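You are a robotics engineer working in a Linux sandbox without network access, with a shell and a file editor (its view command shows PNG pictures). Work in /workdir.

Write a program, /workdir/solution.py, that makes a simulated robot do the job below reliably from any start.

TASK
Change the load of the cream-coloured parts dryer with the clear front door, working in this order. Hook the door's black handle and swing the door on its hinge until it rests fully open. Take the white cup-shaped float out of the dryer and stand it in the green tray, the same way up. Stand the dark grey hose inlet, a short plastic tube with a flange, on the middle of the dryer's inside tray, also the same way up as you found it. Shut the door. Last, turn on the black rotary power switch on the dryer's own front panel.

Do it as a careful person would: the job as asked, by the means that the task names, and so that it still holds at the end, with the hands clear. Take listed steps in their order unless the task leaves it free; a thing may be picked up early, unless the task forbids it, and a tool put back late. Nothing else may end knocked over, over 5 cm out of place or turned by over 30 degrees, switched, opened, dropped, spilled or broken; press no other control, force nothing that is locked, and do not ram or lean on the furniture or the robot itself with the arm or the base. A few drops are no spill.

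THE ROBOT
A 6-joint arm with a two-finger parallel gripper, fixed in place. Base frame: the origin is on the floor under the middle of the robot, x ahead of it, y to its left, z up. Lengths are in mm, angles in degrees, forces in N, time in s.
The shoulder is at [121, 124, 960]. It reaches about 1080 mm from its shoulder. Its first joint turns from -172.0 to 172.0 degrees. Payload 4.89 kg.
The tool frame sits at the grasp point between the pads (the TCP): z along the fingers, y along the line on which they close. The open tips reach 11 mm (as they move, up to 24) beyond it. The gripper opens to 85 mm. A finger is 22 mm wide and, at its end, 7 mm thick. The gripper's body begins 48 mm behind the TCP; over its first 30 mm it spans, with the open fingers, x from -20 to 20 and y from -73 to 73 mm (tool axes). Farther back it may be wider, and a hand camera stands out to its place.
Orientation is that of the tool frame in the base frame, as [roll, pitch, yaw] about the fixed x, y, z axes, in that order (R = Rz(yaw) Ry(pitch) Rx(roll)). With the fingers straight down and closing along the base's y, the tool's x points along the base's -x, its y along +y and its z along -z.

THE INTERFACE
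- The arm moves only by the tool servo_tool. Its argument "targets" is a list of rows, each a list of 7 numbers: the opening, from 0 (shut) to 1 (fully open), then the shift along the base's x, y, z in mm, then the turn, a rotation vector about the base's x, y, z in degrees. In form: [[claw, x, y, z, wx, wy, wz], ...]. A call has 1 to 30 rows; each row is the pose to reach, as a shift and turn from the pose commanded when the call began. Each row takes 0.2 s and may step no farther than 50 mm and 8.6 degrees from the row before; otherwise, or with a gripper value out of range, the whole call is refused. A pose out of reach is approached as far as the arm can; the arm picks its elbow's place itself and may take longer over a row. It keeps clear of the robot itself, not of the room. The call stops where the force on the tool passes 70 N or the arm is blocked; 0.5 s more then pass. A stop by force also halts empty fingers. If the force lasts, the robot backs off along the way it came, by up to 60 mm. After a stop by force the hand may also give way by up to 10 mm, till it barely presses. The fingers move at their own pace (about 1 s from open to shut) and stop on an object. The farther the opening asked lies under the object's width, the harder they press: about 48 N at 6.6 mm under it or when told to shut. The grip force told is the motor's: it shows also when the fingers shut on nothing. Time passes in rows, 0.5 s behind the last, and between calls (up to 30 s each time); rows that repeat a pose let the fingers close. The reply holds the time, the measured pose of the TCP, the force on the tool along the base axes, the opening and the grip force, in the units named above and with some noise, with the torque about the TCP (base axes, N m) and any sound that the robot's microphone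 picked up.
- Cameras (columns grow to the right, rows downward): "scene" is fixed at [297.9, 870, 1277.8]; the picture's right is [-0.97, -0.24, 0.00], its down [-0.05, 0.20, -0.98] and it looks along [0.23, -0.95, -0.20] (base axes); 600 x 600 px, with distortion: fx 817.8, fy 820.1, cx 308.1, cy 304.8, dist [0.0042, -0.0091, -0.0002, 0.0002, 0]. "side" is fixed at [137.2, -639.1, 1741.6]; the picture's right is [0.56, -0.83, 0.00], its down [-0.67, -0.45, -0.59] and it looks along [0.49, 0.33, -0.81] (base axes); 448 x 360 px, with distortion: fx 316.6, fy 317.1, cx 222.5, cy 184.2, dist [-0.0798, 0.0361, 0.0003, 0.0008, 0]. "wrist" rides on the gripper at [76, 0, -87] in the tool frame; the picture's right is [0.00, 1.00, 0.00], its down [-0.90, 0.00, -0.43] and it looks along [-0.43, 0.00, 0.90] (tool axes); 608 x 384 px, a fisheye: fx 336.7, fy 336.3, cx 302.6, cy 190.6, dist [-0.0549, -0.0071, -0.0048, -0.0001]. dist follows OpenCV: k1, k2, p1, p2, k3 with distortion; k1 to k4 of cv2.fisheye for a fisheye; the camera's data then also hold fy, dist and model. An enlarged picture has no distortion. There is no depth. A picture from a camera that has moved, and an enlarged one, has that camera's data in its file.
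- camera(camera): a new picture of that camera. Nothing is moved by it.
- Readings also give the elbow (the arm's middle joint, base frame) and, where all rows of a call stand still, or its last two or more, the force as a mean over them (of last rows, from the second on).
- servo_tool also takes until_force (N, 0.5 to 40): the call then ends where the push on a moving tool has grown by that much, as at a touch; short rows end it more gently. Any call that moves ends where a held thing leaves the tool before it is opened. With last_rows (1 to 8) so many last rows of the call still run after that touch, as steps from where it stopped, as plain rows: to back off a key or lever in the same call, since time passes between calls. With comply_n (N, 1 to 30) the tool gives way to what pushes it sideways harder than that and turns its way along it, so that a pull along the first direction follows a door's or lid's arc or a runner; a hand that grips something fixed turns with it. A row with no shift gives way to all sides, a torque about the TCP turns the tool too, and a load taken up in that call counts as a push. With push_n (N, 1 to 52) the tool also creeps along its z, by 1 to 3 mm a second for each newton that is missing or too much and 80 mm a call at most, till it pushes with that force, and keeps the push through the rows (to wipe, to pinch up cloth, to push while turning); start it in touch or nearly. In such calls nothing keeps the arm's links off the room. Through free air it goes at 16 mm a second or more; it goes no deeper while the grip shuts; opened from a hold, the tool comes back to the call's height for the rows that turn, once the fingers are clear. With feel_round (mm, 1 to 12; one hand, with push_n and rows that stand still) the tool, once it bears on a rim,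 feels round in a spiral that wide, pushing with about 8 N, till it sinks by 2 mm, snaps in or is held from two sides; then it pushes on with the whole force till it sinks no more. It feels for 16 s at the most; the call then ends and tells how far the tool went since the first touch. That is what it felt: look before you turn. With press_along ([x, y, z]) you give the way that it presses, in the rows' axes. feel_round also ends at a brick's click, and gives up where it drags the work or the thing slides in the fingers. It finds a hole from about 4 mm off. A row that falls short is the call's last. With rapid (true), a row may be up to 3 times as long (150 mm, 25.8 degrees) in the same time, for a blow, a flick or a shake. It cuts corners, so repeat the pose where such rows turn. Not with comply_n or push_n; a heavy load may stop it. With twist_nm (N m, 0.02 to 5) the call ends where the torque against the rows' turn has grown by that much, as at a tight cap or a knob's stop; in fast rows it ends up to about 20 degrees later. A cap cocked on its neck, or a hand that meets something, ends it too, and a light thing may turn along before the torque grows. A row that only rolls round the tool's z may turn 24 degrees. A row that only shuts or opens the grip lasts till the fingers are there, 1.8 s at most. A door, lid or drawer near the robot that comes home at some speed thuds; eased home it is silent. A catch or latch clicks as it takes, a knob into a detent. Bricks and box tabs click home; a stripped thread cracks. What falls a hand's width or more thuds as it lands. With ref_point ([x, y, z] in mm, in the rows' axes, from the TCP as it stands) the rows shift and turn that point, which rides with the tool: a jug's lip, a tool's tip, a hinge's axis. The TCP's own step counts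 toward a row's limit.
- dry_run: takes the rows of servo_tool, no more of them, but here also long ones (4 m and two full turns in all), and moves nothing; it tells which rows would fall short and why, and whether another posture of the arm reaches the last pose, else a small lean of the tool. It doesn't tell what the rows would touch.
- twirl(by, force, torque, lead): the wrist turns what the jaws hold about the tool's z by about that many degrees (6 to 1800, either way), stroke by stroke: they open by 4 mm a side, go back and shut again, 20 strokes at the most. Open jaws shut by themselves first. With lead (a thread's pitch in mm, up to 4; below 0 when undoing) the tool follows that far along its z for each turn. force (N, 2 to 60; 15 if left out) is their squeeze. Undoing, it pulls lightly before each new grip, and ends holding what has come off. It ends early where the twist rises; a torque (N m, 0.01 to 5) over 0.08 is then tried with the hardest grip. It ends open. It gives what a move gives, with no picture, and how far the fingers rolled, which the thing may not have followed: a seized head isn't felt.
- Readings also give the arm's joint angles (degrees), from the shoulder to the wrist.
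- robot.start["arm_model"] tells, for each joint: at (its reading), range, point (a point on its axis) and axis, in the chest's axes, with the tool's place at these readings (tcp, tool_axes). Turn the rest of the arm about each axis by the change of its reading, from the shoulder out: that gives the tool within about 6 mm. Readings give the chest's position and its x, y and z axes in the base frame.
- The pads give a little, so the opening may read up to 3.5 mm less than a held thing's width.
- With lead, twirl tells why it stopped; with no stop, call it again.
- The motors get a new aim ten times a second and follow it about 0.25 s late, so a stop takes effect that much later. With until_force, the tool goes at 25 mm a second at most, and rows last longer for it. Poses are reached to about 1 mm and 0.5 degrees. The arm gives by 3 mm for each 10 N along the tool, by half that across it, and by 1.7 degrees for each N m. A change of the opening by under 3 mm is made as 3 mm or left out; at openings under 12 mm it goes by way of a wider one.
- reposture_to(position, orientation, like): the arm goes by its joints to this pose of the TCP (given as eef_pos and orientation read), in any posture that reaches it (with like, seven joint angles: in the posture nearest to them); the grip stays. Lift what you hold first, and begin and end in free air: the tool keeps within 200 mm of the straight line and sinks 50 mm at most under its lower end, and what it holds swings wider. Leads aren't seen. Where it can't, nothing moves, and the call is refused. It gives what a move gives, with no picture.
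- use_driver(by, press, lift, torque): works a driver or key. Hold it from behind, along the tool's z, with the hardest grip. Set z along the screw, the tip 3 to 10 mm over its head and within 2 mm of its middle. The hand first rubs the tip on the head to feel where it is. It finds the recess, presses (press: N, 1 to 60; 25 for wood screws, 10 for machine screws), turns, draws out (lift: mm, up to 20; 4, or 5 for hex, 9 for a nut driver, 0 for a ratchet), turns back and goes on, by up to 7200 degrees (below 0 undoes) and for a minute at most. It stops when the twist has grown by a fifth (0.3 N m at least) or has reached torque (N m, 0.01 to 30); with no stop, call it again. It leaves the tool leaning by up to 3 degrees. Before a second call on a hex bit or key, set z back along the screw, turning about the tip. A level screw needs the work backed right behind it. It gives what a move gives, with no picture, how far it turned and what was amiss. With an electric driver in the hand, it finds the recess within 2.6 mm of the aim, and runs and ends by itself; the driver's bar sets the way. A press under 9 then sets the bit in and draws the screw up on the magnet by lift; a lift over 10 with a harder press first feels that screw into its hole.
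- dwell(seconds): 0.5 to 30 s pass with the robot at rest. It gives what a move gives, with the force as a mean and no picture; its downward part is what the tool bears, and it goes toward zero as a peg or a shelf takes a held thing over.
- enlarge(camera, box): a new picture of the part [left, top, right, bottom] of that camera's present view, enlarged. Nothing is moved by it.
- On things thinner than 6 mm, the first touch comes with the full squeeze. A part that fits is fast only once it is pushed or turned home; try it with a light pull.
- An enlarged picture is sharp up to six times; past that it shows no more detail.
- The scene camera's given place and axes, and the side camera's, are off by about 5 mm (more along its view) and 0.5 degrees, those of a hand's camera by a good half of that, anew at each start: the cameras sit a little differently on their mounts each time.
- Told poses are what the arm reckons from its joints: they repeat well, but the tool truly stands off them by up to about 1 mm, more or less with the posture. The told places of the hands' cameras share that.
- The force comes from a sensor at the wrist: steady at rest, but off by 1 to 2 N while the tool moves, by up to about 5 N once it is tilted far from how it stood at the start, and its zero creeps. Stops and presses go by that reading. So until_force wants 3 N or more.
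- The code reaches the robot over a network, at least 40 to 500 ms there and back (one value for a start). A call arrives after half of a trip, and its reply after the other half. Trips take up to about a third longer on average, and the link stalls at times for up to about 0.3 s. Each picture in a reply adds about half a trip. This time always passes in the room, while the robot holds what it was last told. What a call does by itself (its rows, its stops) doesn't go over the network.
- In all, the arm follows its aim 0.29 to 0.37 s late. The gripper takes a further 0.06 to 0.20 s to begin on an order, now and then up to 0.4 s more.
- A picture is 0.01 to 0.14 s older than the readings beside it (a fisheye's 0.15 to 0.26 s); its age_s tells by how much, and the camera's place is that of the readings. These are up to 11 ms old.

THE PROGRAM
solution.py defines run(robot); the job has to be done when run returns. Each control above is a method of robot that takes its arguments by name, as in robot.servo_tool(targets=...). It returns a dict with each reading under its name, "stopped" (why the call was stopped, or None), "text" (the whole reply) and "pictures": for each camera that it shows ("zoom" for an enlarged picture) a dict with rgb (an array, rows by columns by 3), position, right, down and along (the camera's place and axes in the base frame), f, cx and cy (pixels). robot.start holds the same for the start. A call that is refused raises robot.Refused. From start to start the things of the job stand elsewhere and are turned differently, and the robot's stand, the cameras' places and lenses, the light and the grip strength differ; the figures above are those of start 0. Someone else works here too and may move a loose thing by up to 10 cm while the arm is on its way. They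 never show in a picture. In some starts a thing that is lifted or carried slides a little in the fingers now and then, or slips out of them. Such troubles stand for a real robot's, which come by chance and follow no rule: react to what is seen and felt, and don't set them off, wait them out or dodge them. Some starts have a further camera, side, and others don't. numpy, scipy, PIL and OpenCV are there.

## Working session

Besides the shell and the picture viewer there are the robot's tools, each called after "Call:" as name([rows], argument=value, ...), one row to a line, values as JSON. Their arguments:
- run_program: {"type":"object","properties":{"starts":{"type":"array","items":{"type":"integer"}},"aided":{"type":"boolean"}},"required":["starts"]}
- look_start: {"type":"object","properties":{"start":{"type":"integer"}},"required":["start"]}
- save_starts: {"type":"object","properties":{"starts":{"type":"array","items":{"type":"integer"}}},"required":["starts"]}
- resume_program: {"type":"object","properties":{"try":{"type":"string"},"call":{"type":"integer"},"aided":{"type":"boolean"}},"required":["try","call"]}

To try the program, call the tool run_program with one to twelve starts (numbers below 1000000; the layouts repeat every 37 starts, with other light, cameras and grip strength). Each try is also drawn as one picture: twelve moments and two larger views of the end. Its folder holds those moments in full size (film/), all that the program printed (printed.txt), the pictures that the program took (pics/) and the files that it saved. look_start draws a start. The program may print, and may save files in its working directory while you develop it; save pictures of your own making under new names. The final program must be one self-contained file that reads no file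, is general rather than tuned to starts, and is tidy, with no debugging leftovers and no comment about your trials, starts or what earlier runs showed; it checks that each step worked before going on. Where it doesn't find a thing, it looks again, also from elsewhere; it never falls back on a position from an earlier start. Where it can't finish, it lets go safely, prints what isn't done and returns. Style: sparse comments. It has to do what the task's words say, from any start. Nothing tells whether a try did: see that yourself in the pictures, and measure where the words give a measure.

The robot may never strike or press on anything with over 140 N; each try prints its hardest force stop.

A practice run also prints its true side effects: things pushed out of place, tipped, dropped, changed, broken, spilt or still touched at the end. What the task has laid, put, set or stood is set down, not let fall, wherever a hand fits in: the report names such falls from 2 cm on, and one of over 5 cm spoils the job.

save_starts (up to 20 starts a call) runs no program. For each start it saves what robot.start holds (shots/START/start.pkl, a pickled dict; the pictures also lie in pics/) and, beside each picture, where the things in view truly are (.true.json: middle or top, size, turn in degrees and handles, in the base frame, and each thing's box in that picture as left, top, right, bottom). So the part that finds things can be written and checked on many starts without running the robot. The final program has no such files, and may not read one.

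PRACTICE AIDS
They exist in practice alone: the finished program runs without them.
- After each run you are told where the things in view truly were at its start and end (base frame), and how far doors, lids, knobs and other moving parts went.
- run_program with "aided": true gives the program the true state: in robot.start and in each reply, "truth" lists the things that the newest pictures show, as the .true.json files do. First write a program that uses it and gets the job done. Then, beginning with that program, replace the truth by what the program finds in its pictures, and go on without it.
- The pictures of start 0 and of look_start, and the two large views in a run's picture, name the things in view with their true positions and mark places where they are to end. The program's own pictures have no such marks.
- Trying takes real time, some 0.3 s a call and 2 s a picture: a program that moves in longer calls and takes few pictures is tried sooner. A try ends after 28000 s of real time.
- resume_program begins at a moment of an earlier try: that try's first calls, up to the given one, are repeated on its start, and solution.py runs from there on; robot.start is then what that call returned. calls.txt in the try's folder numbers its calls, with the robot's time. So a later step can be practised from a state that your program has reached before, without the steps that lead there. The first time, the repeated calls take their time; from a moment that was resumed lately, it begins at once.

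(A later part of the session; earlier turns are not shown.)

```bash
cd /workdir/dev; cat src/g_plan.py
```

```text
# ---------------------------------------------------------------- planning

@dataclass(frozen=True)
class Hook:
    """How the fingers straddle the handle's bar, one behind it, at each angle of the door."""

    pitch: float
    slant: float
    last_pitch: float
    last_slant: float

    def pose(self, angle, back=0.0):
        knots = (5, 35, 80, DOOR_OPEN - 5)
        pitch = np.interp(angle, knots, (40, self.pitch, self.pitch, self.last_pitch))
        heading = 90 - angle + np.interp(angle, knots, (55, self.slant, self.slant, self.last_slant))
        axes = aim(heading, pitch, 180)
        bar = turn(Z, -angle) @ HANDLE - 1.5 * max(pitch - 48, 0) * Z
        return bar - 6 * axes[:, 2] - back * level(heading), axes

    def swing(self, start, end):
        return [self.pose(a) for a in np.linspace(start, end, int(abs(end - start) / 3) + 2)[1:]]


def plan_hook(arm):
    def worth(hook):
        angles = np.linspace(0, DOOR_OPEN, 12)
        joints = arm.model.inverse([hook.pose(0, 60), *map(hook.pose, angles), hook.pose(DOOR_OPEN + 3, 60)], 1)
        if joints is None:
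            return -np.inf
        gap = min(arm.clearance(q, fixed + door_boxes(a, handle=False), spheres)[0] for q, a in zip(joints[1:], angles))
        return min(gap, 9) - 0.5 * max(joints[:, 2].max() - 146, 0) - 0.1 * max(35 - joints[:, 2].min(), 0)

    fixed, spheres = bench_boxes(), hand_spheres(20)
    hooks = [Hook(*h) for h in itertools.product((44, 50, 56, 60), (55, 45), (45, 54, 60), (60, 45))]
    scores = [worth(h) for h in hooks]
    if max(scores) == -np.inf:
        raise Failed("the arm cannot follow the door")
    return hooks[int(np.argmax(scores))]


@dataclass(frozen=True)
class Grip:
    """How the hand holds a part: its aim in the part's axes, so that slope points it at the foot."""

    part: Part
    slope: float
    roll: float = 0.0
    spin: float = 0.0

    @property
    def squeeze(self):
        return self.part.height - 8 if self.roll % 180 else self.part.squeeze

    def pose(self, middle, axes):
        tool = axes @ aim(self.spin, self.slope, self.roll)
        along = np.sign(self.slope) * (self.part.grip_height - self.part.height / 2)
        return middle + along * axes[:, 2] - PAD_DEPTH * tool[:, 2], tool

    @property
    def held(self):
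        """The part's spheres in the tool frame."""
        tcp, tool = self.pose(0 * Z, np.eye(3))
        return part_spheres(self.part, -tcp @ tool, tool.T)

    @property
    def spheres(self):
        return np.r_[hand_spheres(GRIP_WIDTH), self.held]


@dataclass
class Stop:
    """A pose of the hand at which a part is taken or set down."""

    worth: float
    pose: tuple
    joints: np.ndarray
    middle: np.ndarray
    axes: np.ndarray


@dataclass
class Move:
    worth: float
    grip: Grip
    source: Stop
    goal: Stop
    way: list


def way_in(tcp, axes):
    """The way of the open hand to a grip. The last pose but one is where it takes its last look."""
    ahead = unit(axes[:, 2] * (1, 1, 0))
    if in_dryer(tcp):
        depth = max((tcp[1] + 40) / max(ahead[1], 0.5), 80)
        return [(tcp - depth * ahead + 6 * Z, axes), (tcp - 70 * ahead + 6 * Z, axes), (tcp, axes)]
    return [(tcp - 60 * axes[:, 2] + 35 * Z, axes), (tcp, axes)]


def way_out(tcp, axes):
    """The way of a held part from its place to the height and the lane in which it is carried."""
    ahead = unit(axes[:, 2] * (1, 1, 0))
    lifted = np.r_[tcp[:2], max(CARRY_Z, tcp[2])]
    poses = [(tcp, axes), (lifted, axes)]
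    if tcp[1] > PORCH_Y:
        back = ahead / max(ahead[1], 0.5) if in_dryer(tcp) else Y
        poses.append((lifted - (tcp[1] - PORCH_Y) * back, axes))
    return poses


def comfort(joints):
    """A small penalty for postures near the ends of the elbow's and the last joint's ranges."""
    return -(0.4 * max(np.abs(joints[:, 5]).max() - 170, 0) + 0.2 * max(joints[:, 2].max() - 145, 0)
             + 0.1 * max(35 - joints[:, 2].min(), 0) + 0.01 * np.abs(joints[:, 4] - 90).max()
             + 0.02 * max(120 - joints[:, 3].min(), 0))


def plan_stops(arm, grip, middles, stances, opening, obstacles):
    """The clear poses of the hand on a part in any of the stances, best first. The first middle is preferred."""
    found, spheres = [], hand_spheres(opening)
    for axes in stances:
        for middle in middles:
            pose = grip.pose(middle, axes)
            fingers = pose[1][:, 2]
            if fingers[2] > -0.4 or abs(pose[1][2, 1]) > 0.45 or in_dryer(pose[0]) and abs(bearing(fingers) - 90) > 41:
                break
            gap, joints = arm.rate(way_in(*pose) + way_out(*pose)[1:], obstacles, spheres)
            if gap > 2:
                worth = min(gap, 15) + 0.05 * min(gap, 40) - 0.15 * np.linalg.norm(middle - middles[0])
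                found.append(Stop(worth + comfort(joints), pose, joints[-1], middle, axes))
            if gap > 12:
                break
    return sorted(found, key=lambda stop: -stop.worth)


def plan_carry(arm, grip, start, roll, goals, obstacles):
    """The best of the goals to which a part can be carried from a pose, as (worth, goal, poses on the way).

    roll is the last joint's angle at the start. The way keeps to the lane along the dryer's front if it can.
    """
    spheres = grip.spheres
    for goal in [goal for goal in goals if abs(goal.joints[5] - roll) < 150][:10]:
        end = way_out(*goal.pose)[-1]
        w = rotvec(end[1] @ start[1].T)
        outer, inner = sorted([start[0], end[0]], key=lambda p: p[1])
        corner = np.array([outer[0] + np.clip(inner[0] - outer[0], -40, 40), inner[1], CARRY_Z])
        for lift, via in itertools.product((0, 30), ([(corner, turn(w, np.linalg.norm(w) / 2) @ start[1])], [])):
            way = [(p + lift * Z, r) for p, r in [start, *via, end]]
            gap, joints = arm.rate(way, obstacles, spheres)
            if gap > (6 if lift else 22):
                return goal.worth + comfort(joints) - 0.05 * lift, goal, way + [end] if lift else way[1:]
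    return -np.inf, None, None


def plan_move(arm, seen, grips, middles, stances, obstacles, tried=()):
    """The best way to bring a part to one of the middles in one of the stances, or None."""
    spins = [0] if seen.lying else range(0, 360, 5 if in_dryer(seen.middle) else 10)
    spun, part, best = [seen.stance @ turn(Z, spin) for spin in spins], seen.part, None
    for grip in grips:
        sources = [source for source in plan_stops(arm, grip, [seen.middle], spun, part.opening, obstacles)
                   if all(np.linalg.norm(rotvec(source.pose[1] @ axes.T)) > 12 for axes in tried)]
        goals = plan_stops(arm, grip, middles, stances, part.release, obstacles) if sources else []
        for source in sources[:8]:
            further, goal, way = plan_carry(arm, grip, way_out(*source.pose)[-1], source.joints[5], goals, obstacles)
            worth = min(source.worth, further) + 0.2 * (source.worth + further)
            if goal and (best is None or worth > best.worth):
                best = Move(worth, grip, source, goal, way)
        if best and best.worth > 19:
            break
    return best


def stances_at(tilt, step=10):
    return [stance(yaw, tilt) for yaw in range(0, 360, step)]


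def plan_delivery(arm, seen, spots, obstacles, tried=()):
    """A move that stands a part upright on one of the spots."""
    part = seen.part
    if not seen.upright:
        grips = [Grip(part, slope, roll) for slope in (45, 55, 35, 50, 60, 65) for roll in (0, 180)]
    elif in_dryer(seen.middle) or in_dryer(spots[0]):
        grips = [Grip(part, slope) for slope in (42, 38, 46, 34, 50, 30)]
    else:
        grips = [Grip(part, slope) for slope in (60, 45, 75, 88)]
    stances = stances_at(0, 5 if in_dryer(spots[0]) else 10)
    return plan_move(arm, seen, grips, spots + part.height / 2 * Z, stances, obstacles, tried)


def plan_staging(arm, seen, spots, obstacles, tried=()):
    """A move to a free spot that brings a part nearer to standing upright there."""
    part, tilt = seen.part, seen.part.lying_tilt
    move = plan_delivery(arm, seen, spots, obstacles, tried) if seen.upright or seen.lying else None
    if seen.upright or move and move.worth > 7:
        return move
    if seen.lying:
        grips = [Grip(part, slope, roll) for slope in (0, -20, 20, -45, 45, -65) for roll in (0, 180)]
        grips += [Grip(part, 0, roll, spin) for spin in (0, -50, 50) for roll in (90, 270)]
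    else:
        grips = [Grip(part, slope, roll) for slope in (-45, -55, -35, -65) for roll in (0, 180)]
    for spot in spots:
        middle = spot + part.rise(tilt) * Z
        sequels = [(plan_delivery(arm, Sighting(part, middle, axes[:, 2]), spot[None], obstacles), axes)
                   for axes in stances_at(tilt, 30)]
        stances = [axes for sequel, axes in sequels if sequel and sequel.worth > 12]
        laid = plan_move(arm, seen, grips, [middle], stances, obstacles, tried)
        if laid:
            return laid
    if seen.lying:
        return move
    grips.insert(0, Grip(part, -85))
    return plan_move(arm, seen, grips, spots + part.rise(180) * Z, stances_at(180), obstacles, tried)
```

```bash
cd /workdir/dev; cat src/h_job.py; cat dbg.py wrap.py; cat lg.sh ev.sh mk.sh
```

```text
# ---------------------------------------------------------------- the job

class Job:
    def __init__(self, robot):
        self.arm = Arm(robot)
        self.door = 0.0
        self.hook = self.tray = self.mat = None
        self.clutter = Clutter()
        self.parts = {}

    def obstacles(self, but=None):
        tray = tray_boxes(self.tray) if self.tray is not None else [UNSURVEYED]
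        parts = [seen.box for seen in self.parts.values() if seen.part is not but]
        return bench_boxes() + door_boxes(self.door) + tray + parts + [self.clutter]

    def leave_dryer(self):
        if in_dryer(self.arm.pose[0] + 20 * Y) and self.door:
            self.arm.move(way_in(*self.arm.pose)[:1], step=20)

    def go_near(self, point, heading, pitch, roll=0, back=0, obstacles=None):
        """Goes to a viewpoint so far back from a point, turned aside as far as the arm needs."""
        arm, obstacles = self.arm, obstacles or self.obstacles()
        self.leave_dryer()
        for aside in (0, -10, 10, -20, 20, -35, 35, -50, 50, -70, 70, -90, 90):
            pose = point - back * level(heading + aside), aim(heading + aside, pitch, roll)
            gap, joints = arm.rate([pose], obstacles, hand_spheres(arm.opening))
            if gap > 12 and abs(joints[0, 5]) < 171 and arm.route(pose, obstacles, 1) is not None:
                arm.travel(pose, obstacles)
                return True
        return False

    # ------------------------------------------------------------ the dryer

    def locate_dryer(self):
        arm = self.arm
        pictures = list(arm.reply["pictures"].values())
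        for swing in (None, 0, -40, -80, 40, 80):
            if swing is not None:
                if not self.go_near(arm.model.foot + 260 * Z, arm.model.facing + swing, 55, 180, -560, [UNKNOWN]):
                    continue
                pictures = [arm.picture(), arm.picture("scene")]
            match, place = max((spot_dryer(arm.view(p), arm.model.foot) for p in pictures), key=lambda s: s[0])
            if match > 0.62 and self.measure_dryer(place):
                return
        raise Failed("the dryer was not found")

    def measure_dryer(self, place):
        arm = self.arm
        for _ in range(4):
            arm.reframe(*place)
            if not self.go_near((330, -330, 1150), 90, 60, 180, obstacles=[UNKNOWN]):
                return False
            pictures = [arm.picture()]
            match, place = spot_dryer(arm.view(pictures[0]), arm.model.foot)
            if match < 0.62:
                return False
            if np.linalg.norm(placed(BUTTON, *place) - BUTTON) < 60 and level(place[2])[0] > 0.98:
                break
        for viewpoint in (((390, -135, 1020), 105, 42, 180), ((345, -150, 1030), 95, 30, 90), None):
            place, arm.seat, met = fit_dryer([arm.view(p) for p in pictures], place)
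            if min(met) < 0.5:
                return False
            arm.reframe(*place)
            place = (0, 0, 0)
            if viewpoint and self.go_near(*viewpoint):
                pictures.append(arm.picture())
        self.mat = mat_green(arm.view(pictures[0]))
        return len(pictures) > 1

    # ------------------------------------------------------------ the door

    def see_door(self):
        """Measures the door's angle, from above if the handle is not before the hand. True if it is."""
        angle, fit = door_angle(self.arm.look(), self.door + np.arange(-12, 12, 0.5))
        near = fit > 0.55 and abs(angle - self.door) < 2
        for x, heading in ((200, 110), (50, 90), (300, 130)):
            if fit < 0.55 and self.go_near((x, -330, 1170), heading, 65, 180, obstacles=[UNKNOWN]):
                angle, fit = door_angle(self.arm.look(), np.arange(0, DOOR_OPEN + 1, 0.5))
        if fit < 0.55:
            raise Failed("the door's handle was not found")
        self.door = 0.0 if angle < 1.2 else DOOR_OPEN if angle > DOOR_OPEN - 1.5 else angle
        return near

    def hook_handle(self):
        arm = self.arm
        self.leave_dryer()
        arm.jaws(28)
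        for _ in range(5):
            arm.travel(self.hook.pose(self.door, 60), self.obstacles())
            if self.see_door():
                if arm.follow([self.hook.pose(self.door, 60), self.hook.pose(self.door)], step=5, until_force=8):
                    return arm.jaws(15)
                arm.move([self.hook.pose(self.door, 60)], step=8)
        raise Failed("the fingers did not get round the handle")

    def unhook(self, angle):
        self.door = angle
        self.arm.move([self.hook.pose(angle)], step=2, loaded=True)
        self.arm.jaws(28)
        self.arm.move([self.hook.pose(angle, 60)], step=8)
        self.see_door()

    def open_door(self):
        arm = self.arm
        self.hook = plan_hook(arm)
        for _ in range(3):
            self.hook_handle()
            arm.move(self.hook.swing(self.door, max(self.door, 6)), step=2.5)
            arm.move(self.hook.swing(max(self.door, 6), DOOR_OPEN - 4))
            arm.follow(self.hook.swing(DOOR_OPEN - 4, DOOR_OPEN + 3), step=2.5, until_force=6)
            self.unhook(DOOR_OPEN)
            if self.door == DOOR_OPEN:
                return
        raise Failed("the door does not stay fully open")

    def shut_door(self):
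        arm = self.arm
        for push in (28, 42, 56):
            self.hook_handle()
            arm.move(self.hook.swing(self.door, min(self.door, 4)), rest=2)
            arm.clicked, idle = False, arm.force
            for angle in np.arange(min(self.door, 2), -4, -0.6):
                arm.follow([self.hook.pose(angle)], step=2, rest=2, loaded=True)
                if arm.clicked or (idle - arm.force) @ Y > push:
                    break
            self.unhook(0.0)
            if self.door == 0 and arm.clicked:
                return
        if self.door:
            raise Failed("the door does not stay shut")

    # ------------------------------------------------------------ finding the things

    def look_down(self, spot, height):
        """A view of the bench from above a spot, or None if the arm does not get there."""
        if not self.go_near((*spot[:2], height), 90, 65, back=95):
            return None
        view = self.arm.look()
        self.clutter.update(view, self.mat)
        return view

    def look_across(self, point, heading):
        return self.arm.look() if self.go_near(point, heading, 30, back=160) else None

    def locate_tray(self):
        for spot in ([] if self.tray is None else [self.tray]) + SURVEY:
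            view = self.look_down(spot, 1080)
            tray = view and find_tray([view], self.mat)
            if tray is not None:
                self.tray = tray
                return view
        raise Failed("the green tray was not found")

    def locate_part(self, part, guess, fallen):
        """Looks where the part is thought to be, then all over. One that has fallen may lie any way up."""
        self.parts.pop(part, None)
        for spot in [guess, *sorted([SHELF, *SURVEY], key=lambda spot: np.linalg.norm(spot - guess))]:
            for candidate in [spot] if in_dryer(spot) else self.candidates(part, spot, fallen):
                seen = self.inspect(part, candidate, fallen)
                if seen:
                    self.parts[part] = seen
                    return seen
        if fallen:
            raise Failed(f"the {part.name} was not found")
        return self.locate_part(part, guess, True)

    def candidates(self, part, spot, fallen):
        """Up to three places on the bench around a spot that look like the part from high above."""
        view, places = self.look_down(spot, 1080), []
        for seen in find_resting(view, part, spots_around(spot, 420), fallen, self.tray) if view else []:
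            if seen.fit > 0.45 and all(np.linalg.norm(seen.middle - place) > 100 for place in places):
                places.append(seen.middle)
        return places[:3]

    def inspect(self, part, spot, fallen):
        """Measures the pose of a part near a spot from close by; None if it is not there."""
        inside = in_dryer(spot)
        view = self.look_across(SHELF + 73 * Z, 90) if inside else self.look_down(spot, 960)
        spots = spots_around(SHELF, 200) if inside else spots_around(spot, 130)
        found = find_resting(view, part, spots, fallen, self.tray) if view else []
        if not found or found[0].fit < (0.35 if fallen else 0.55):
            return None
        seen = self.study(view, found) if fallen else found[0]
        if seen and not inside:
            self.clutter.update(view, self.mat, seen.spheres)
        return seen

    def study(self, view, found):
        """Settles the pose of a fallen part with a second view, from its side. It may lean on something."""
        part, middle = found[0].part, found[0].middle
        side = self.look_across(*((SHELF + 55 * Z, 110) if in_dryer(middle) else (middle + 75 * Z, 90)))
        side = side or self.look_across(middle + 130 * Z, 90)
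        if side is None:
            return None
        views = [view, side]
        seen = max((refine(views, seen) for seen in found[:10]), key=lambda seen: seen.fit)
        if seen.fit < 0.55:
            return None
        return settle(by_groove(views, seen) if part is FLOAT else seen, self.tray)

    def follow_tray(self):
        """Checks on the tray from above it with a part in the hand. True if it is still in its place."""
        arm, (tcp, axes) = self.arm, self.arm.pose
        views = [arm.look()]
        tray = find_tray(views, self.mat, self.tray)
        if tray is not None and np.abs((tray - self.tray) * (1, 1, 2)).max() < 8:
            return True
        for up, back in ((90, 0), (130, 90), (190, 40)):
            pose = tcp + up * Z - back * level(bearing(axes[:, 2])), axes
            if arm.rate([arm.pose, pose], self.obstacles(but=arm.grip.part), arm.spheres)[0] > 6:
                arm.move([pose], step=20)
                views.append(arm.look())
                tray = find_tray(views, self.mat)
                if tray is not None:
                    self.tray = tray
                    return False
        self.locate_tray()
        return False

    def homes(self, part):
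        """The spots on which the part is to stand, best first."""
        if part is INLET:
            return SHELF[None]
        shifts = sorted(itertools.product((0, -14, 14, -30, 30), (0, -16, 16), [TRAY_FLOOR]), key=np.linalg.norm)
        spots = placed(np.array(shifts), *self.tray)
        swept = np.hypot(spots[:, 0], spots[:, 1])
        return spots[swept >= min(swept.max(), DOOR_WIDTH + part.radius + 12)]

    def at_home(self, seen):
        if seen.part is INLET:
            return seen.tilt < 8 and np.linalg.norm((seen.middle - SHELF)[:2]) < 10
        return seen.tilt < 8 and depth_in_tray(seen.middle, self.tray) > seen.part.radius - 6

    def free_spots(self, part):
        """Spots on the bench with room all round, roomiest first."""
        cells, beside = self.clutter.cells, tray_boxes(self.tray) + [s.box for s in self.parts.values() if s.part is not part]
        x, y = cells[..., 0], cells[..., 1]
        room = np.min([self.clutter.room, y - MAT_EDGE - 30, -y, x - 100, 800 - x]
                      + [box.distance(cells + 4 * Z) for box in beside], 0)
        spots = []
        while len(spots) < 4 and room.max() > part.foot_radius + 10:
            spots.append(cells.reshape(-1, 3)[room.argmax()])
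            room[np.linalg.norm(cells - spots[-1], axis=-1) < 80] = 0
        return np.array(spots)

    # ------------------------------------------------------------ moving the parts

    def plan(self, seen, tried):
        part, obstacles = seen.part, self.obstacles(but=seen.part)
        move = plan_delivery(self.arm, seen, self.homes(part), obstacles, tried) if seen.upright else None
        spots = self.free_spots(part)
        if len(spots) and (move is None or move.worth < 6):
            staging = plan_staging(self.arm, seen, spots, obstacles, tried)
            if move is None or staging and staging.worth > move.worth + 4:
                move = staging
        if move is None:
            raise Failed(f"the hand cannot get at the {part.name}")
        return move

    def take(self, seen, move, tried, sure):
        """Grips the part, checking on the way in that it is still there. False if it has to be sought again."""
        arm, way = self.arm, way_in(*move.source.pose)
        arm.opening = seen.part.opening
        arm.travel(way[0], self.obstacles())
        arm.move(way[1:-1], step=15)
        now = track(arm.look(), seen)
        if not (now.near(seen) or sure):
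            return False
        if now.near(seen) and now.fit > 0.6:
            seen, way = now, way_in(*move.grip.pose(now.middle, move.source.axes))
        reached = arm.follow(way[-2:], step=5, until_force=6)
        if reached and (sure or track(arm.look(), seen).near(seen)) and arm.grasp(move.grip):
            return True
        if sure:
            tried.append(way[-1][1])
        arm.jaws(seen.part.opening)
        arm.move(way[-2:-1], step=10)
        return False

    def bring(self, move):
        """Carries the held part to above its place, following the tray if that has been moved."""
        arm, part, goal = self.arm, move.grip.part, move.goal
        del self.parts[part]
        arm.move(way_out(*arm.pose)[1:], step=12)
        arm.move(move.way, step=22, sweep=5)
        for _ in range(4):
            if depth_in_tray(goal.middle, self.tray) < 0 or self.follow_tray():
                break
            middles = self.homes(part) + part.height / 2 * Z
            goals = plan_stops(arm, move.grip, middles, stances_at(0), part.release, self.obstacles())
            goals = goals or plan_stops(arm, move.grip, self.free_spots(part) + part.height / 2 * Z, stances_at(0),
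                                        part.release, self.obstacles())
            if not goals:
                raise Failed("the hand cannot get at the tray")
            goal = max(goals, key=lambda goal: goal.worth - abs(goal.joints[5] - arm.joints[5]) / 30)
            arm.travel(way_out(*goal.pose)[-1], self.obstacles())
        return goal

    def set_down(self, part, goal):
        """Lowers the part until it bears, and lets go. It may hang lower than it was taken."""
        arm, (tcp, axes) = self.arm, goal.pose
        sag = np.clip(1.5 * (GRIP_WIDTH - 3 - arm.width), 0, 12)
        arm.move([(p + sag * Z, r) for p, r in way_out(tcp, axes)[:0:-1]], step=15)
        if arm.follow([(tcp + 14 * Z, axes)], step=5, until_force=5):
            arm.follow([(tcp - 6 * Z, axes)], step=1.5, until_force=4)
        arm.jaws(part.release)
        arm.move(way_in(*arm.pose)[-2:-1], step=10)

    def deliver(self, part, guess, fallen=False):
        """Stands the part in its place, taking it up again wherever it ends up otherwise."""
        tried, missed = [], None
        for _ in range(16):
            seen = self.locate_part(part, guess, fallen)
            move = self.plan(seen, tried)
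            if not self.take(seen, move, tried, sure=missed is not None and seen.near(missed)):
                guess, missed = seen.middle, seen
                continue
            tried, missed = [], None
            try:
                goal = self.bring(move)
                self.set_down(part, goal)
            except Dropped:
                guess, fallen = self.arm.pose[0], True
                self.arm.jaws(part.opening)
                self.arm.move(way_out(*self.arm.pose)[1:], step=12)
                continue
            seen = track(self.arm.look(), Sighting(part, goal.middle, goal.axes[:, 2]))
            stands = seen.upright and seen.fit > 0.55
            self.parts[part] = seen
            if stands and part is FLOAT:
                self.locate_tray()
            if stands and self.at_home(seen):
                return
            guess, fallen = goal.middle, not stands
        raise Failed(f"the {part.name} could not be stood in its place")

    def unload(self):
        self.arm.jaws(JAW)
        self.locate_tray()
        self.deliver(FLOAT, SHELF)

    def load(self):
        self.deliver(INLET, SURVEY[1])

    # ------------------------------------------------------------ the switch

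    def switch_on(self):
        arm, tcp = self.arm, SWITCH - 36 * Y
        arm.jaws(24)
        for _ in range(3):
            arm.travel((tcp - 70 * Y, aim(90, 0)), self.obstacles(), flip=-1)
            if arm.follow([(tcp, aim(90, 0))], step=5, until_force=6):
                arm.jaws(0)
                arm.follow([(tcp, aim(90, 0, 90))], sweep=4, rest=3, loaded=True)
                arm.jaws(24)
            arm.move([(tcp - 90 * Y, arm.pose[1])], step=10)
            if lamp_lit(arm.look()):
                return arm.move([(tcp - 150 * Y + 60 * Z, arm.pose[1])])
        raise Failed("the power lamp stays dark")

    def let_go(self):
        """Sets down what the hand holds, opens it and draws it back."""
        arm = self.arm
        tcp, axes = arm.pose
        if arm.holding:
            arm.follow([(np.r_[tcp[:2], BENCH_Z], axes)], step=4, until_force=4)
        arm.jaws(arm.width + 20)
        arm.follow([(arm.pose[0] - 70 * axes[:, 2], axes)], step=5, until_force=10)


def run(robot):
    job = Job(robot)
    steps = [("opening the door", job.open_door), ("standing the float in the green tray", job.unload),
             ("standing the hose inlet in the dryer", job.load), ("shutting the door", job.shut_door),
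             ("turning on the power", job.switch_on)]
    try:
        job.locate_dryer()
        while steps:
            steps[0][1]()
            steps.pop(0)
    except (Failed, robot.Refused) as error:
        job.let_go()
        print(f"Stopped: {error}. Not done: {', '.join(name for name, _ in steps)}.")
import pickle as _pk
np.set_printoptions(suppress=True,precision=1,linewidth=200)
class Spy:
    """development wrapper: logs calls and keeps the pictures"""
    def __init__(s,robot):
        s._r=robot;s.start=robot.start;s.n=0;s.arm=None;s.last=robot.start;s.truth={};s._t(robot.start)
    def _t(s,r):
        for t in r.get('truth') or []: s.truth[t['name']+('_top' if 'top' in t else '')]=t
    def __getattr__(s,name):
        f=getattr(s._r,name)
        if name=='Refused': return f
        def call(**kw):
            r=f(**kw);s.n+=1;s._t(r);a=s.arm
            if name in('camera','enlarge'):
                for k,P in r['pictures'].items():
                    P=dict(P);P['rgb']=cv2.imencode('.png',P['rgb'])[1];P['reading']={k:v for k,v in s.last.items() if k not in('pictures','truth')};P['truth']=r.get('truth');P['frame']=(a.origin,a.axes)
                    _pk.dump(P,open(f'p{s.n:03d}_{kw["camera"]}{"z" if name=="enlarge" else ""}.pkl','wb'))
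                print(f'#{s.n}',name,kw)
            elif 'eef_pos' in r:
                s.last=r
                ex={k:v for k,v in r.items() if k not in('clock','eef_pos','orientation','ft_force','moment','gripper_width','grasp_force','joint angles','stopped','text','pictures','truth','elbow','chest position','chest axes','arm_model','mean force') and not k.startswith('joints allow')}
                print(f'#{s.n}',name[:5],len(kw.get('targets',[])),{k:v for k,v in kw.items() if k not in('targets','position','orientation','like')} or '','t',r['clock'],(r['eef_pos']-a.origin)@a.axes,'F',np.array(r.get('mean force',r['ft_force']))@a.axes,'M',(np.array(r['moment'])@a.axes).round(2).tolist(),'w',r['gripper_width'],r['grasp_force'],'q',[round(r['joint angles'][i]) for i in (0,1,3,4,5,6)],r['stopped'] or '',ex or '')
            return r
        return call
def true_frame(spy):
    d=spy.truth['parts dryer door'];a=spy.truth['parts dryer power switch']['axis']
    return d['pivot'][0],d['pivot'][1],round(bearing(a)/5)*5-90
_run=run;_Job=Job
def _log(name):
    f=getattr(_Job,name)
    def g(s,*a,**k):
        import time;t=time.process_time()
        try: r=f(s,*a,**k)
        except Exception as e: print('>>',name,'raised',repr(e));raise
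        x=r
        if isinstance(r,Sighting):
            x=f'{r.part.name} {r.middle} tilt {r.tilt:.0f} yaw {bearing(r.up):.0f} fit {r.fit:.2f}'
            T=s.arm.robot.truth.get('unwelded float' if r.part is FLOAT else 'hose inlet')
            if T: x+=f'  TRUE {(np.array(T["centre"])-s.arm.origin)@s.arm.axes} tilt {T["tilt"]}'
        if isinstance(r,Move): x=f'worth {r.worth:.0f} grip {r.grip.slope},{r.grip.roll},{r.grip.spin} from h{bearing(r.source.pose[1][:,2]):.0f} w{r.source.worth:.0f} to {r.goal.middle} up {r.goal.axes[:,2]} h{bearing(r.goal.pose[1][:,2]):.0f} w{r.goal.worth:.0f} way {len(r.way)}'
        if name=='see_door': x=s.door
        if name=='locate_tray': x=s.tray
        if name=='locate_dryer': x=(s.arm.origin,bearing(s.arm.axes[:,0]),s.arm.seat,s.mat)
        print('>>',name,x,f'({time.process_time()-t:.1f}s)');return r
    setattr(_Job,name,g)
for _n in('inspect','study','follow_tray','plan','see_door','locate_tray','locate_dryer','take','bring'): _log(_n)
def _logf(name,fmt):
    f=globals()[name]
    def g(*a,**k):
        r=f(*a,**k);print('  .',name,fmt(r));return r
    globals()[name]=g
_logf('door_angle',lambda r:'%.1f %.2f'%r);_logf('find_tray',str);_logf('lamp_lit',str);_logf('track',lambda s:f'{s.middle} {s.fit:.2f}')
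_logf('find_resting',lambda r:' | '.join(f'{s.middle[:2].round()} t{s.tilt:.0f} {s.fit:.2f}' for s in r[:3]))
class Job(_Job):
    def __init__(s,robot): _Job.__init__(s,robot);robot.arm=s.arm
def run(robot):
    try: _run(Spy(robot))
    finally: print(" "*2500)
#!/bin/sh
for d in /workdir/runs/$1*; do echo "== $d $(grep -c '^#' $d/printed.txt) calls"; grep -v '^ *$' $d/printed.txt | grep -E -v "^#|${2:-^  \. find_r|find_tray|tray score|see_door|locate_dryer|locate_tray}|>> take True|>> bring Stop|^ {5}|follow_tray True" | cut -c1-170; done
#!/bin/sh
for d in /workdir/runs/$1*; do echo "== $(basename $d) $(grep -c '^#' $d/printed.txt) calls; worths $(grep -o 'plan worth [-0-9]*' $d/printed.txt | cut -c12- | tr '\n' ' ') $(grep -o 'lamp_lit.*' $d/printed.txt| tr '\n' ' ')"; grep -E "raised|Stopped|study|groove|take False|inspect None|follow_tray False|Error" $d/printed.txt | cut -c1-170; done
#!/bin/sh
cd /workdir/dev; cat src/*.py dbg.py wrap.py "$@" > ../solution.py; python -m py_compile ../solution.py
```

```bash
cd /workdir; grep -v '^ *$' runs/019_start8/printed.txt | tail -12 | cut -c1-260; echo; grep -v '^ *$' runs/019_start31/printed.txt | tail -22 | cut -c1-260; echo; grep -v '^ *$' runs/019_start14/printed.txt | tail -75 | cut -c1-260
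```

```text
#90 servo 1 {'until_force': 5} t 214.7 [139.8  99.1 907.6] F [-1.2  0.8  1.3] M [-0.24, -0.11, -0.11] w 57.2 36.2 q [18, 50, 78, 174, 104, -167]  
#91 servo 14 {'until_force': 4} t 218.1 [140.1  99.5 893.7] F [-1.   1.5  2.3] M [-0.26, -0.14, -0.08] w 57.2 35.8 q [18, 51, 78, 175, 104, -167] stopped in row 13: the force on the tool changed by as much as was asked; the commanded pose now lies on the row's
#92 servo 3  t 220.0 [140.1  99.5 893.7] F [-1.3  1.5  1.8] M [-0.32, -0.14, -0.12] w 84.8 0.0 q [18, 51, 78, 175, 104, -167]  
#93 servo 8  t 222.4 [139.6  29.2 899.4] F [-1.1  1.4  1.5] M [-0.26, -0.1, -0.09] w 84.8 0.2 q [20, 44, 91, 181, 105, -166]  
#94 dwell 0 {'seconds': 0.5} t 223.7 [139.5  29.3 899.3] F [-1.1  1.5  1.5] M [-0.28, -0.09, -0.09] w 84.8 0.0 q [20, 44, 91, 181, 105, -166]  
#95 camera {'camera': 'wrist'}
  . track [140.  106.4 883. ] 0.84
#96 servo 5  t 226.0 [139.2 -50.8 905.6] F [-0.8  1.9  1.3] M [-0.29, -0.07, -0.08] w 84.8 0.1 q [23, 37, 103, 186, 107, -164]  
#97 servo 3  t 228.3 [139.2 -50.7 905.7] F [-1.   1.8  1.6] M [-0.32, -0.09, -0.08] w 28.1 0.1 q [23, 37, 103, 186, 107, -164]  
#98 servo 3  t 230.7 [139.2 -50.7 905.7] F [-1.   1.8  1.6] M [-0.32, -0.1, -0.08] w 48.0 0.0 q [23, 37, 103, 186, 107, -164]  
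#99 servo 14 {'until_force': 10} t 234.4 [ 139.  -102.7  952.7] F [-1.2  1.6  1.4] M [-0.26, -0.13, -0.11] w 48.0 0.0 q [26, 28, 110, 183, 109, -162]  
Stopped: there is no clear way for the arm. Not done: shutting the door, turning on the power.

#19 servo 12  t 39.6 [268.4 -67.5 972.2] F [-0.6  1.4  0.8] M [-0.15, -0.08, 0.04] w 14.8 0.1 q [-11, 30, 85, 99, 43, -112]  
#20 servo 30  t 46.7 [ -58.8 -269.4  970.4] F [1.4 0.3 1.3] M [-0.13, 0.25, 0.0] w 14.8 0.7 q [37, -12, 147, 170, 110, 26]  
#21 servo 4  t 48.5 [-112.  -252.6  972.2] F [1.3 0.6 1.7] M [-0.15, 0.25, -0.02] w 14.8 0.8 q [51, -4, 142, 169, 124, 43]  
#22 servo 15 {'until_force': 6} t 51.6 [-129.9 -244.   972.6] F [ 2.5 -1.1  1.6] M [-0.16, 0.23, -0.03] w 15.2 1.1 q [56, -1, 138, 162, 129, 52] stopped in row 12: the force on the tool changed by as much as was asked; the commanded pose now lies on the row's 
#23 servo 1  t 52.8 [-129.8 -244.3  972. ] F [ 2.1 -0.3  3. ] M [-0.21, 0.23, -0.05] w 14.8 0.7 q [55, -1, 138, 163, 128, 52]  
#24 servo 3  t 54.8 [-129.8 -244.3  971.9] F [1.3 0.8 1.9] M [-0.17, 0.24, -0.04] w 28.0 0.1 q [55, -1, 138, 163, 128, 52]  
#25 servo 8  t 57.4 [-175.5 -282.2  972.2] F [1.  1.  1.5] M [-0.16, 0.25, -0.06] w 28.0 0.1 q [64, -4, 139, 154, 131, 61]  
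#26 dwell 0 {'seconds': 0.5} t 58.7 [-175.5 -282.2  972.2] F [1.  1.2 1.4] M [-0.14, 0.21, -0.09] w 28.0 0.0 q [64, -4, 139, 154, 131, 61]  
#27 camera {'camera': 'wrist'}
  . door_angle 109.8 0.83
>> see_door 110.0 (0.1s)
#28 servo 3  t 61.5 [-175.5 -282.2  972.2] F [1.  1.2 1.4] M [-0.18, 0.25, -0.09] w 84.8 0.0 q [64, -4, 139, 154, 131, 61]  
#29 servo 30  t 72.5 [   0.1 -259.7 1200. ] F [0.2 1.1 1.6] M [-0.22, 0.08, 0.0] w 84.8 0.1 q [8, -27, 110, 103, 75, 145]  
#30 servo 4  t 74.2 [  -0.2 -260.2 1080.2] F [0.1 0.6 1.4] M [-0.13, 0.06, 0.01] w 84.8 0.1 q [8, -26, 128, 121, 75, 145]  
#31 dwell 0 {'seconds': 0.5} t 75.5 [  -0.2 -260.2 1080.3] F [-0.1  0.6  1.4] M [-0.1, 0.03, 0.01] w 84.8 0.1 q [8, -26, 128, 121, 75, 145]  
#32 camera {'camera': 'wrist'}
   tray score 0.4420103850188078
  . find_tray None
>> locate_tray raised Failed('the green tray was not found')
#33 servo 3  t 78.6 [  -0.2 -260.2 1080.3] F [-0.1  0.6  1.5] M [-0.11, 0.03, 0.0] w 84.8 0.1 q [8, -26, 128, 121, 75, 145]  
#34 servo 15 {'until_force': 10} t 82.6 [   0.4 -289.1 1143.5] F [0.1 0.9 0.9] M [-0.16, 0.05, -0.01] w 85.2 0.0 q [4, -33, 121, 107, 74, 141]  
Stopped: the green tray was not found. Not done: standing the float in the green tray, standing the hose inlet in the dryer, shutting the door, turning on the power.

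  . find_resting [ 710. -159.] t0 0.85 | [ 710. -158.] t0 0.85 | [ 844. -187.] t0 0.31
>> inspect hose inlet [ 709.6 -159.2  821. ] tilt 0 yaw 0 fit 0.85  TRUE [ 710.  -157.7  821. ] tilt 0 (0.3s)
>> plan worth 19 grip 42,0.0,0.0 from h110 w16 to [140. 106. 883.] up [0. 0. 1.] h110 w13 way 2 (2.0s)
#63 servo 5  t 145.8 [ 727.1 -207.4  906.6] F [-0.9  0.9  0.6] M [-0.19, -0.15, -0.1] w 78.1 0.0 q [-63, 16, 127, 152, 43, 101]  
#64 dwell 0 {'seconds': 0.5} t 146.9 [ 726.8 -207.3  906.7] F [-0.6  0.8  0.8] M [-0.2, -0.1, -0.06] w 78.1 0.1 q [-63, 16, 127, 152, 43, 101]  
#65 camera {'camera': 'wrist'}
  . track [ 710.3 -158.8  821. ] 0.85
#66 servo 19 {'until_force': 6} t 151.8 [ 712.6 -164.6  831.6] F [-0.6  1.   1.3] M [-0.28, -0.15, -0.05] w 78.1 0.0 q [-58, 31, 125, 169, 43, 108]  
#67 dwell 0 {'seconds': 0.5} t 152.9 [ 712.6 -164.6  831.6] F [-0.6  1.1  1.4] M [-0.29, -0.15, -0.06] w 78.1 0.0 q [-58, 31, 125, 169, 43, 108]  
#68 camera {'camera': 'wrist'}
  . track [ 710.7 -158.8  821. ] 0.91
#69 servo 3  t 155.9 [ 713.5 -165.3  835.7] F [-0.  -0.4  8.2] M [-0.32, 0.22, 0.0] w 54.1 44.7 q [-58, 30, 124, 168, 43, 108]  
>> take True (0.3s)
#70 servo 7  t 158.1 [ 712.3 -164.7  907.1] F [-0.2  0.9  0. ] M [-0.18, -0.06, -0.03] w 52.5 39.3 q [-58, 20, 123, 157, 43, 108]  
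#71 servo 27  t 161.9 [463.7 -79.5 911. ] F [-0.7  1.   0.8] M [-0.21, -0.12, -0.07] w 44.8 0.1 q [-28, 23, 127, 187, 57, 144] stopped in row 15: the held thing left the tool; the commanded pose is now the measured one {'stopped in row 15': 'the held thing lef
>> bring raised Dropped()
#72 servo 3  t 163.9 [463.7 -79.4 911. ] F [-0.4  0.9  1.1] M [-0.2, -0.1, -0.05] w 78.1 0.0 q [-28, 23, 127, 187, 57, 144]  
#73 servo 2  t 165.1 [463.7 -79.4 911. ] F [-0.3  0.8  1. ] M [-0.22, -0.1, -0.05] w 78.1 0.0 q [-28, 23, 127, 187, 57, 144]  
#74 servo 6  t 167.1 [ 463.6 -175.2 1080.2] F [-0.1 -0.   0.7] M [-0.08, -0.02, -0.05] w 78.1 0.1 q [-21, -8, 116, 132, 81, 161]  
#75 dwell 0 {'seconds': 0.5} t 168.2 [ 463.7 -175.2 1080.1] F [-0.1 -0.1  0.7] M [-0.04, -0.01, -0.04] w 78.1 0.1 q [-21, -8, 116, 132, 81, 161]  
#76 camera {'camera': 'wrist'}
  . find_resting [470. -39.] t108 0.87 | [ 377. -318.] t108 0.82 | [ 393. -321.] t108 0.79
#77 servo 4  t 171.9 [ 469.8 -133.6  959.8] F [-0.5 -0.1  0.9] M [-0.08, -0.07, -0.04] w 78.1 0.0 q [-20, 7, 122, 152, 82, 162]  
#78 dwell 0 {'seconds': 0.5} t 173.0 [ 469.8 -133.7  960. ] F [-0.3  0.   0.9] M [-0.08, -0.04, -0.03] w 78.1 0.2 q [-20, 7, 122, 152, 82, 162]  
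#79 camera {'camera': 'wrist'}
  . find_resting [470. -39.] t108 0.88 | [470. -39.] t108 0.88 | [470. -39.] t108 0.88
#80 servo 6  t 176.0 [ 470.3 -200.1  903.6] F [-1.4  1.1  0.8] M [-0.25, -0.14, -0.19] w 78.1 0.1 q [-33, 28, 151, 234, 62, 162]  
#81 dwell 0 {'seconds': 0.5} t 177.1 [ 470.3 -200.   903.2] F [-1.5  1.2  0.9] M [-0.28, -0.14, -0.21] w 78.1 0.1 q [-33, 28, 151, 234, 62, 162]  
#82 camera {'camera': 'wrist'}
>> study hose inlet [470.  -38.6 828.3] tilt 108 yaw 130 fit 0.80  TRUE [470.2 -38.2 825. ] tilt 106 (4.4s)
>> inspect hose inlet [470.  -38.6 828.3] tilt 108 yaw 130 fit 0.80  TRUE [470.2 -38.2 825. ] tilt 106 (5.2s)
>> plan worth 8 grip -20,180,0.0 from h130 w4 to [260.  -96.  828.3] up [-0.8 -0.5 -0.3] h-150 w16 way 4 (1.5s)
#83 servo 30  t 190.1 [491.6 -48.7 916.9] F [-0.1 -0.2  0.8] M [-0.02, -0.03, -0.03] w 78.1 0.1 q [-19, 23, 102, 137, 83, -10]  
#84 servo 8  t 192.5 [475.1 -43.3 933.6] F [ 0.7 -0.1  0.2] M [-0.01, 0.1, -0.02] w 78.1 0.0 q [-15, 26, 89, 116, 89, -55]  
#85 dwell 0 {'seconds': 0.5} t 193.6 [475.  -43.3 933.6] F [ 0.6 -0.   0.1] M [0.01, 0.08, -0.02] w 78.1 0.0 q [-15, 26, 89, 116, 88, -55]  
#86 camera {'camera': 'wrist'}
  . track [471.9 -39.  828.3] 0.90
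#87 servo 20 {'until_force': 6} t 198.7 [474.5 -42.9 838.2] F [ 0.2 -0.2  0.9] M [0.02, 0.04, -0.01] w 78.1 0.0 q [-16, 33, 95, 129, 88, -55]  
#88 dwell 0 {'seconds': 0.5} t 199.8 [474.6 -42.9 838.3] F [ 0.2 -0.2  0.9] M [0.01, 0.01, 0.0] w 78.1 0.1 q [-16, 33, 95, 129, 88, -55]  
#89 camera {'camera': 'wrist'}
  . track [472.3 -40.1 828.3] 0.83
#90 servo 3  t 201.9 [474.6 -42.9 838.7] F [ 0.  -0.3  1.7] M [0.02, 0.02, -0.01] w 70.1 44.5 q [-16, 33, 95, 129, 88, -55]  
>> take True (0.4s)
#91 servo 11  t 204.9 [475.3 -79.7 910.9] F [0.3 0.5 0.1] M [-0.08, 0.04, -0.01] w 70.1 44.8 q [-16, 23, 98, 122, 88, -56]  
#92 servo 20  t 209.7 [263.9 -93.9 910.9] F [0.1 0.5 0.4] M [-0.08, -0.0, 0.01] w 70.1 44.9 q [3, 25, 94, 118, 89, -116]  
>> bring Stop(worth=np.float64(15.928176864782944), pose=(array([264.4, -93.5, 838.5]), array([[ 0.9,  0.5, -0. ],
       [ 0.5, -0.9, -0. ],
       [-0. , -0. , -1. ]])), joints=array([   3.1,   25.2,   93.9,  118.1,   88.2, -116.5]), middle=array([260. , -96. , 828.3]), axes=array([[ 0.3,  0.5, -0.8],
       [ 0.2, -0.9, -0.5],
       [-1. ,  0. , -0.3]])) (0.0s)
#93 servo 1  t 210.7 [264.6 -93.3 910.7] F [-0.2  0.2  0.4] M [-0.04, -0.02, 0.0] w 70.1 45.2 q [3, 25, 94, 118, 88, -117]  
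#94 servo 12 {'until_force': 5} t 213.9 [264.1 -93.7 852.5] F [-0.4  0.1  0.4] M [-0.02, -0.05, 0.0] w 70.1 44.8 q [3, 30, 97, 126, 88, -117]  
#95 servo 14 {'until_force': 4} t 217.1 [264.3 -93.3 838.5] F [-0.3  0.6  1.5] M [-0.06, -0.04, 0.0] w 70.1 45.0 q [3, 31, 98, 127, 88, -117] stopped in row 13: the force on the tool changed by as much as was asked; the commanded pose now lies on the row's lin
#96 servo 3  t 218.9 [264.3 -93.3 838.5] F [-0.   0.2  1.1] M [-0.05, -0.01, 0.0] w 84.5 0.1 q [3, 31, 98, 127, 88, -117]  
#97 servo 10  t 221.7 [266.9 -91.9 933.8] F [-0.2 -0.1  0.9] M [0.0, -0.04, -0.02] w 84.5 0.1 q [3, 24, 92, 115, 88, -117]  
#98 dwell 0 {'seconds': 0.5} t 222.8 [266.9 -91.9 933.7] F [-0.2 -0.   0.7] M [-0.02, -0.05, -0.01] w 84.5 0.1 q [3, 24, 92, 115, 88, -117]  
#99 camera {'camera': 'wrist'}
  . track [260.  -96.  828.3] 0.91
#100 servo 8  t 225.7 [ 242.9 -189.7 1079.7] F [-0.4  0.4  0.5] M [-0.1, -0.06, -0.05] w 84.5 0.0 q [11, -2, 111, 133, 99, -160]  
#101 dwell 0 {'seconds': 0.5} t 226.8 [ 243.  -189.6 1079.9] F [-0.3  0.3  0.7] M [-0.11, -0.04, -0.03] w 84.5 0.1 q [11, -2, 111, 133, 99, -160]  
#102 camera {'camera': 'wrist'}
  . find_resting [ 264. -323.] t108 0.85 | [ 270. -323.] t108 0.83 | [ 313. -318.] t108 0.79
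#103 servo 12  t 232.3 [ 247.2 -416.9  959.8] F [-0.6 -0.   0.9] M [-0.08, -0.08, -0.04] w 84.5 0.1 q [20, -25, 146, 143, 102, -152]  
#104 dwell 0 {'seconds': 0.5} t 233.4 [ 247.2 -416.7  959.8] F [-0.4  0.   0.7] M [-0.09, -0.04, -0.03] w 84.5 0.1 q [20, -25, 146, 143, 102, -152]  
#105 camera {'camera': 'wrist'}
  . find_resting [ 340. -251.] t108 0.63 | [ 312. -254.] t108 0.62 | [ 312. -254.] t108 0.62
#106 servo 7  t 236.8 [ 248.5 -382.7  904. ] F [-2.1  0.6  0.4] M [-0.14, -0.14, -0.19] w 84.5 0.0 q [42, 17, 148, 186, 148, -115]  
#107 dwell 0 {'seconds': 0.5} t 237.9 [ 248.5 -382.7  903.9] F [-2.2  0.7  0.3] M [-0.14, -0.16, -0.22] w 84.5 0.0 q [42, 17, 148, 186, 148, -115]  
#108 camera {'camera': 'wrist'}
>> study hose inlet [ 349.1 -239.2  797.6] tilt 118 yaw -87 fit 0.61  TRUE [258.6 -96.6 825. ] tilt 106 (5.2s)
>> inspect hose inlet [ 349.1 -239.2  797.6] tilt 118 yaw -87 fit 0.61  TRUE [258.6 -96.6 825. ] tilt 106 (6.3s)
>> plan raised Failed('the hand cannot get at the hose inlet')
#109 servo 3  t 251.1 [ 248.5 -382.7  903.9] F [-2.2  0.7  0.3] M [-0.13, -0.16, -0.21] w 84.5 0.1 q [42, 17, 148, 186, 148, -115]  
#110 servo 14 {'until_force': 10} t 252.3 [ 246.6 -386.1  906. ] F [-1.8  0.8 -0.4] M [-0.07, -0.18, -0.17] w 84.5 0.1 q [42, 16, 147, 184, 148, -114]  {'out of reach, approached as far as the arm can': "row 2 (row 2: the arm would meet the robot's body; short
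Stopped: the hand cannot get at the hose inlet. Not done: standing the hose inlet in the dryer, shutting the door, turning on the power.
```

```bash
cd /workdir/dev; cat rect.py common.py ed.py plan_test.py | cut -c1-220; nproc
```

```text
import pickle,glob,sys
for f in sorted(glob.glob('/workdir/dev/src/*.py')): exec(compile(open(f).read(),f,'exec'))
np.set_printoptions(suppress=True,precision=1,linewidth=200)
def raw(f):
    P=pickle.load(open(f,'rb'))
    if P['rgb'].ndim<3: P['rgb']=cv2.imdecode(P['rgb'],1)
    return P
def ld(f,frame=None):
    P=raw(f);v=View(P,*(frame or P['frame']));v.P=P;return v
def bgr(v,gain=1): return (255*(np.clip(np.exp(v.image if hasattr(v,'image') else np.nan_to_num(v))-15.9,0,255)[:,:,::-1]/255.)**(1/gain)).astype('u1').copy()
def rect(v,o,a,b,ra,rb,k=3,grid=20,gain=1):
    A,B=np.meshgrid(np.arange(ra[0],ra[1],1/k),np.arange(rb[1],rb[0],-1/k))
    im=bgr(v.sample(o+A[...,None]*a+B[...,None]*b,v.image),gain)
    if grid:
        ov=im.copy()
        for g in range(int(np.ceil(ra[0]/grid))*grid,int(ra[1]),grid):
            x=int(round((g-ra[0])*k));cv2.line(ov,(x,0),(x,im.shape[0]),(0,255,255),1)
            for i in(im,ov):cv2.putText(i,str(g),(x+1,12),0,0.4,(0,0,255),1)
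        for g in range(int(np.ceil(rb[0]/grid))*grid,int(rb[1]),grid):
            y=int(round((rb[1]-g)*k));cv2.line(ov,(0,y),(im.shape[1],y),(0,255,255),1)
            for i in(im,ov):cv2.putText(i,str(g),(1,y-2),0,0.4,(0,0,255),1)
        im=cv2.addWeighted(im,.75,ov,.25,0)
    return im
def hs(ims):
    H=max(i.shape[0] for i in ims);return np.hstack([np.pad(i,((0,H-i.shape[0]),(0,4),(0,0))) for i in ims])
def vs(ims):
    W=max(i.shape[1] for i in ims);return np.vstack([np.pad(i,((0,4),(0,W-i.shape[1]),(0,0))) for i in ims])
def grid_(ims,c): return vs([hs(ims[j:j+c]) for j in range(0,len(ims),c)])
def label(im,t): cv2.putText(im,str(t),(3,14),0,0.45,(0,255,255),1);return im
def dots(im,v,pts,col=(0,0,255),k=1):
    for p in v.project(np.reshape(pts,(-1,3))): cv2.circle(im,tuple(int(round(a*16)) for a in (p+.5)*k-.5),8,col,-1,cv2.LINE_AA,4)
    return im
def true(v,name,top=False):
    o,A=v.P['frame']
    for t in v.P['truth'] or []:
        if name in t['name'] and ('top' in t)==top:
            t=dict(t);t['c']=(np.array(t['top' if top else 'centre'])-o)@A;t['a']=t.get('yaw',0)-bearing(A[:,0]);return t
def crop(v,c,r=50,size=300,pts=None,gain=1):
    p=v.project(c);h=int(v.focal[0]*r/np.linalg.norm(c-v.position));k=size/(2*h)
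    x,y=int(p[0])-h,int(p[1])-h
    im=cv2.warpAffine(bgr(v,gain),np.array([[k,0,-k*x],[0,k,-k*y]]),(size,size),flags=cv2.INTER_CUBIC)
    for col,P in zip(((0,0,255),(255,0,0),(0,255,255)),pts or []):
        for q in v.project(np.reshape(P,(-1,3))): cv2.circle(im,tuple(int(a) for a in (q-(x,y))*k),1,col,-1)
    return im
def tcp(v): o,A=v.P['frame'];return (v.P['reading']['eef_pos']-o)@A
def ldc(f):
    v=ld(f);o,A=v.P['frame'];r=v.P['reading']
    if 'wrist' in f:
        v.tool=tcp(v),A.T@Rotation.from_euler('xyz',r['orientation'],degrees=True).as_matrix()
        for s in finger_groups(r['gripper_width'])+([Grip(FLOAT,40).held] if r['grasp_force']>2 else []): v.veil[v.shadow(np.c_[v.tool[0]+s[:,:3]@v.tool[1].T,s[:,3]+3])>0]=np.nan
    return v
def tframe(R):
    T={}
    for f in sorted(glob.glob(R+'/p*wrist.pkl'))[:3]:
        for t in raw(f)['truth']: T[t['name']]=t
    return np.array([*T['parts dryer door']['pivot'][:2],0]),turn(Z,round(bearing(T['parts dryer power switch']['axis'])/5)*5-90)
import pickle,json,numpy as np,glob,os
def load(i):
    s=pickle.load(open(f'/workdir/shots/{i}/start.pkl','rb'))
    T={}
    for f in sorted(glob.glob(f'/workdir/shots/{i}/pics/*.true.json')):
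        for t in json.load(open(f))['things']:
            k=t['name']+('_top' if 'top' in t else '')
            if 'shell' in k: k+=str(t['centre'])
            T[k]=t
    return s,T
def frame(T):
    d=T['parts dryer door']
    p=np.array(d['pivot']);h=np.array(d['handles'][0])
    if 'parts dryer power switch' in T:
        a=np.array(T['parts dryer power switch']['axis']);ang=np.degrees(np.arctan2(a[1],a[0]))
    else:
        ang=np.degrees(np.arctan2(*(h-p)[1::-1]))+97.6
    ang=np.radians(round(ang/5)*5)
    v=np.array([np.cos(ang),np.sin(ang),0]);u=np.array([v[1],-v[0],0])
    return np.array([p[0],p[1],0]),np.stack([u,v,[0,0,1]],1),np.degrees(ang)
def sub(f,a,b,n=1):
    f='/workdir/dev/src/'+f if '/' not in f else f
    s=open(f).read();assert a in s,(f,a);assert n==0 or s.count(a)==n,(f,a,s.count(a));open(f,'w').write(s.replace(a,b))
def between(f,a,b,new):
    f='/workdir/dev/src/'+f if '/' not in f else f
    s=open(f).read();i=s.index(a);j=s.index(b,i+1) if b else len(s);open(f,'w').write(s[:i]+new+s[j:])
from common import *
from rect import *
import time
class Fake:
    def __init__(s,st): s.start=st
for i in range(37):
    s,T=load(i);o,F,ang=frame(T);arm=Arm(Fake(s));arm.reframe(o[0],o[1],ang-90);L=lambda p:(np.array(p)-o)@F
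    t0=time.time();h=plan_hook(arm);q=arm.model.inverse([h.pose(a) for a in range(0,111,5)],1)
    g=min(arm.clearance(j,bench_boxes()+door_boxes(a,False),hand_spheres(20))[0] for j,a in zip(q,range(0,111,5)))
    out=f'{i} {arm.model.foot[:2].round()} hook {h.pitch} {h.slant} {h.last_pitch} {h.last_slant} el {q[:,2].max():.0f} g {g:.0f} {time.time()-t0:.1f}s'
    tr=T['washing bench good tray_top'];tray=(*L(tr['top'])[:2],tr['yaw']-ang+90);ob=bench_boxes()+door_boxes(110)+tray_boxes(tray)
    for part,foot,spot in((FLOAT,L(T['unwelded float']['centre'])-26*Z,L(tr['top'])),(INLET,L(T['hose inlet']['centre'])-21*Z,SHELF)):
        t0=time.time();ax=plan_grip(arm,part,foot,spot,ob)
        if ax is None: out+=' | NONE';continue
        dt=time.time()-t0;tcp=grip_point(part,foot,ax);lv=way_out(tcp,ax,foot[2])
        g1,q1=arm.rate(way_in(tcp,ax)+lv[1:],ob,hand_spheres(part.opening))
        pl=plan_places(arm,part,spot,ax,(foot-tcp)@ax,ob+clutter(spot,90));w,ps=plan_carry(arm,lv,pl,ob,hand_spheres(part.opening))
        g2,q2=arm.rate(ps,ob,hand_spheres(2*part.radius+14))
        out+=f' | p{np.degrees(np.arcsin(-ax[2,2])):.0f} h{bearing(ax[:,2]):.0f} g{g1:.0f} j6 {q1[-1,5]:.0f} -> h{bearing(ps[-1][1][:,2]):.0f} g{g2:.0f} off{np.linalg.norm((ps[-1][0]-spot)[:2]):.0f} el{q2[:,2].max():.0f}
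    print(out)
2
```

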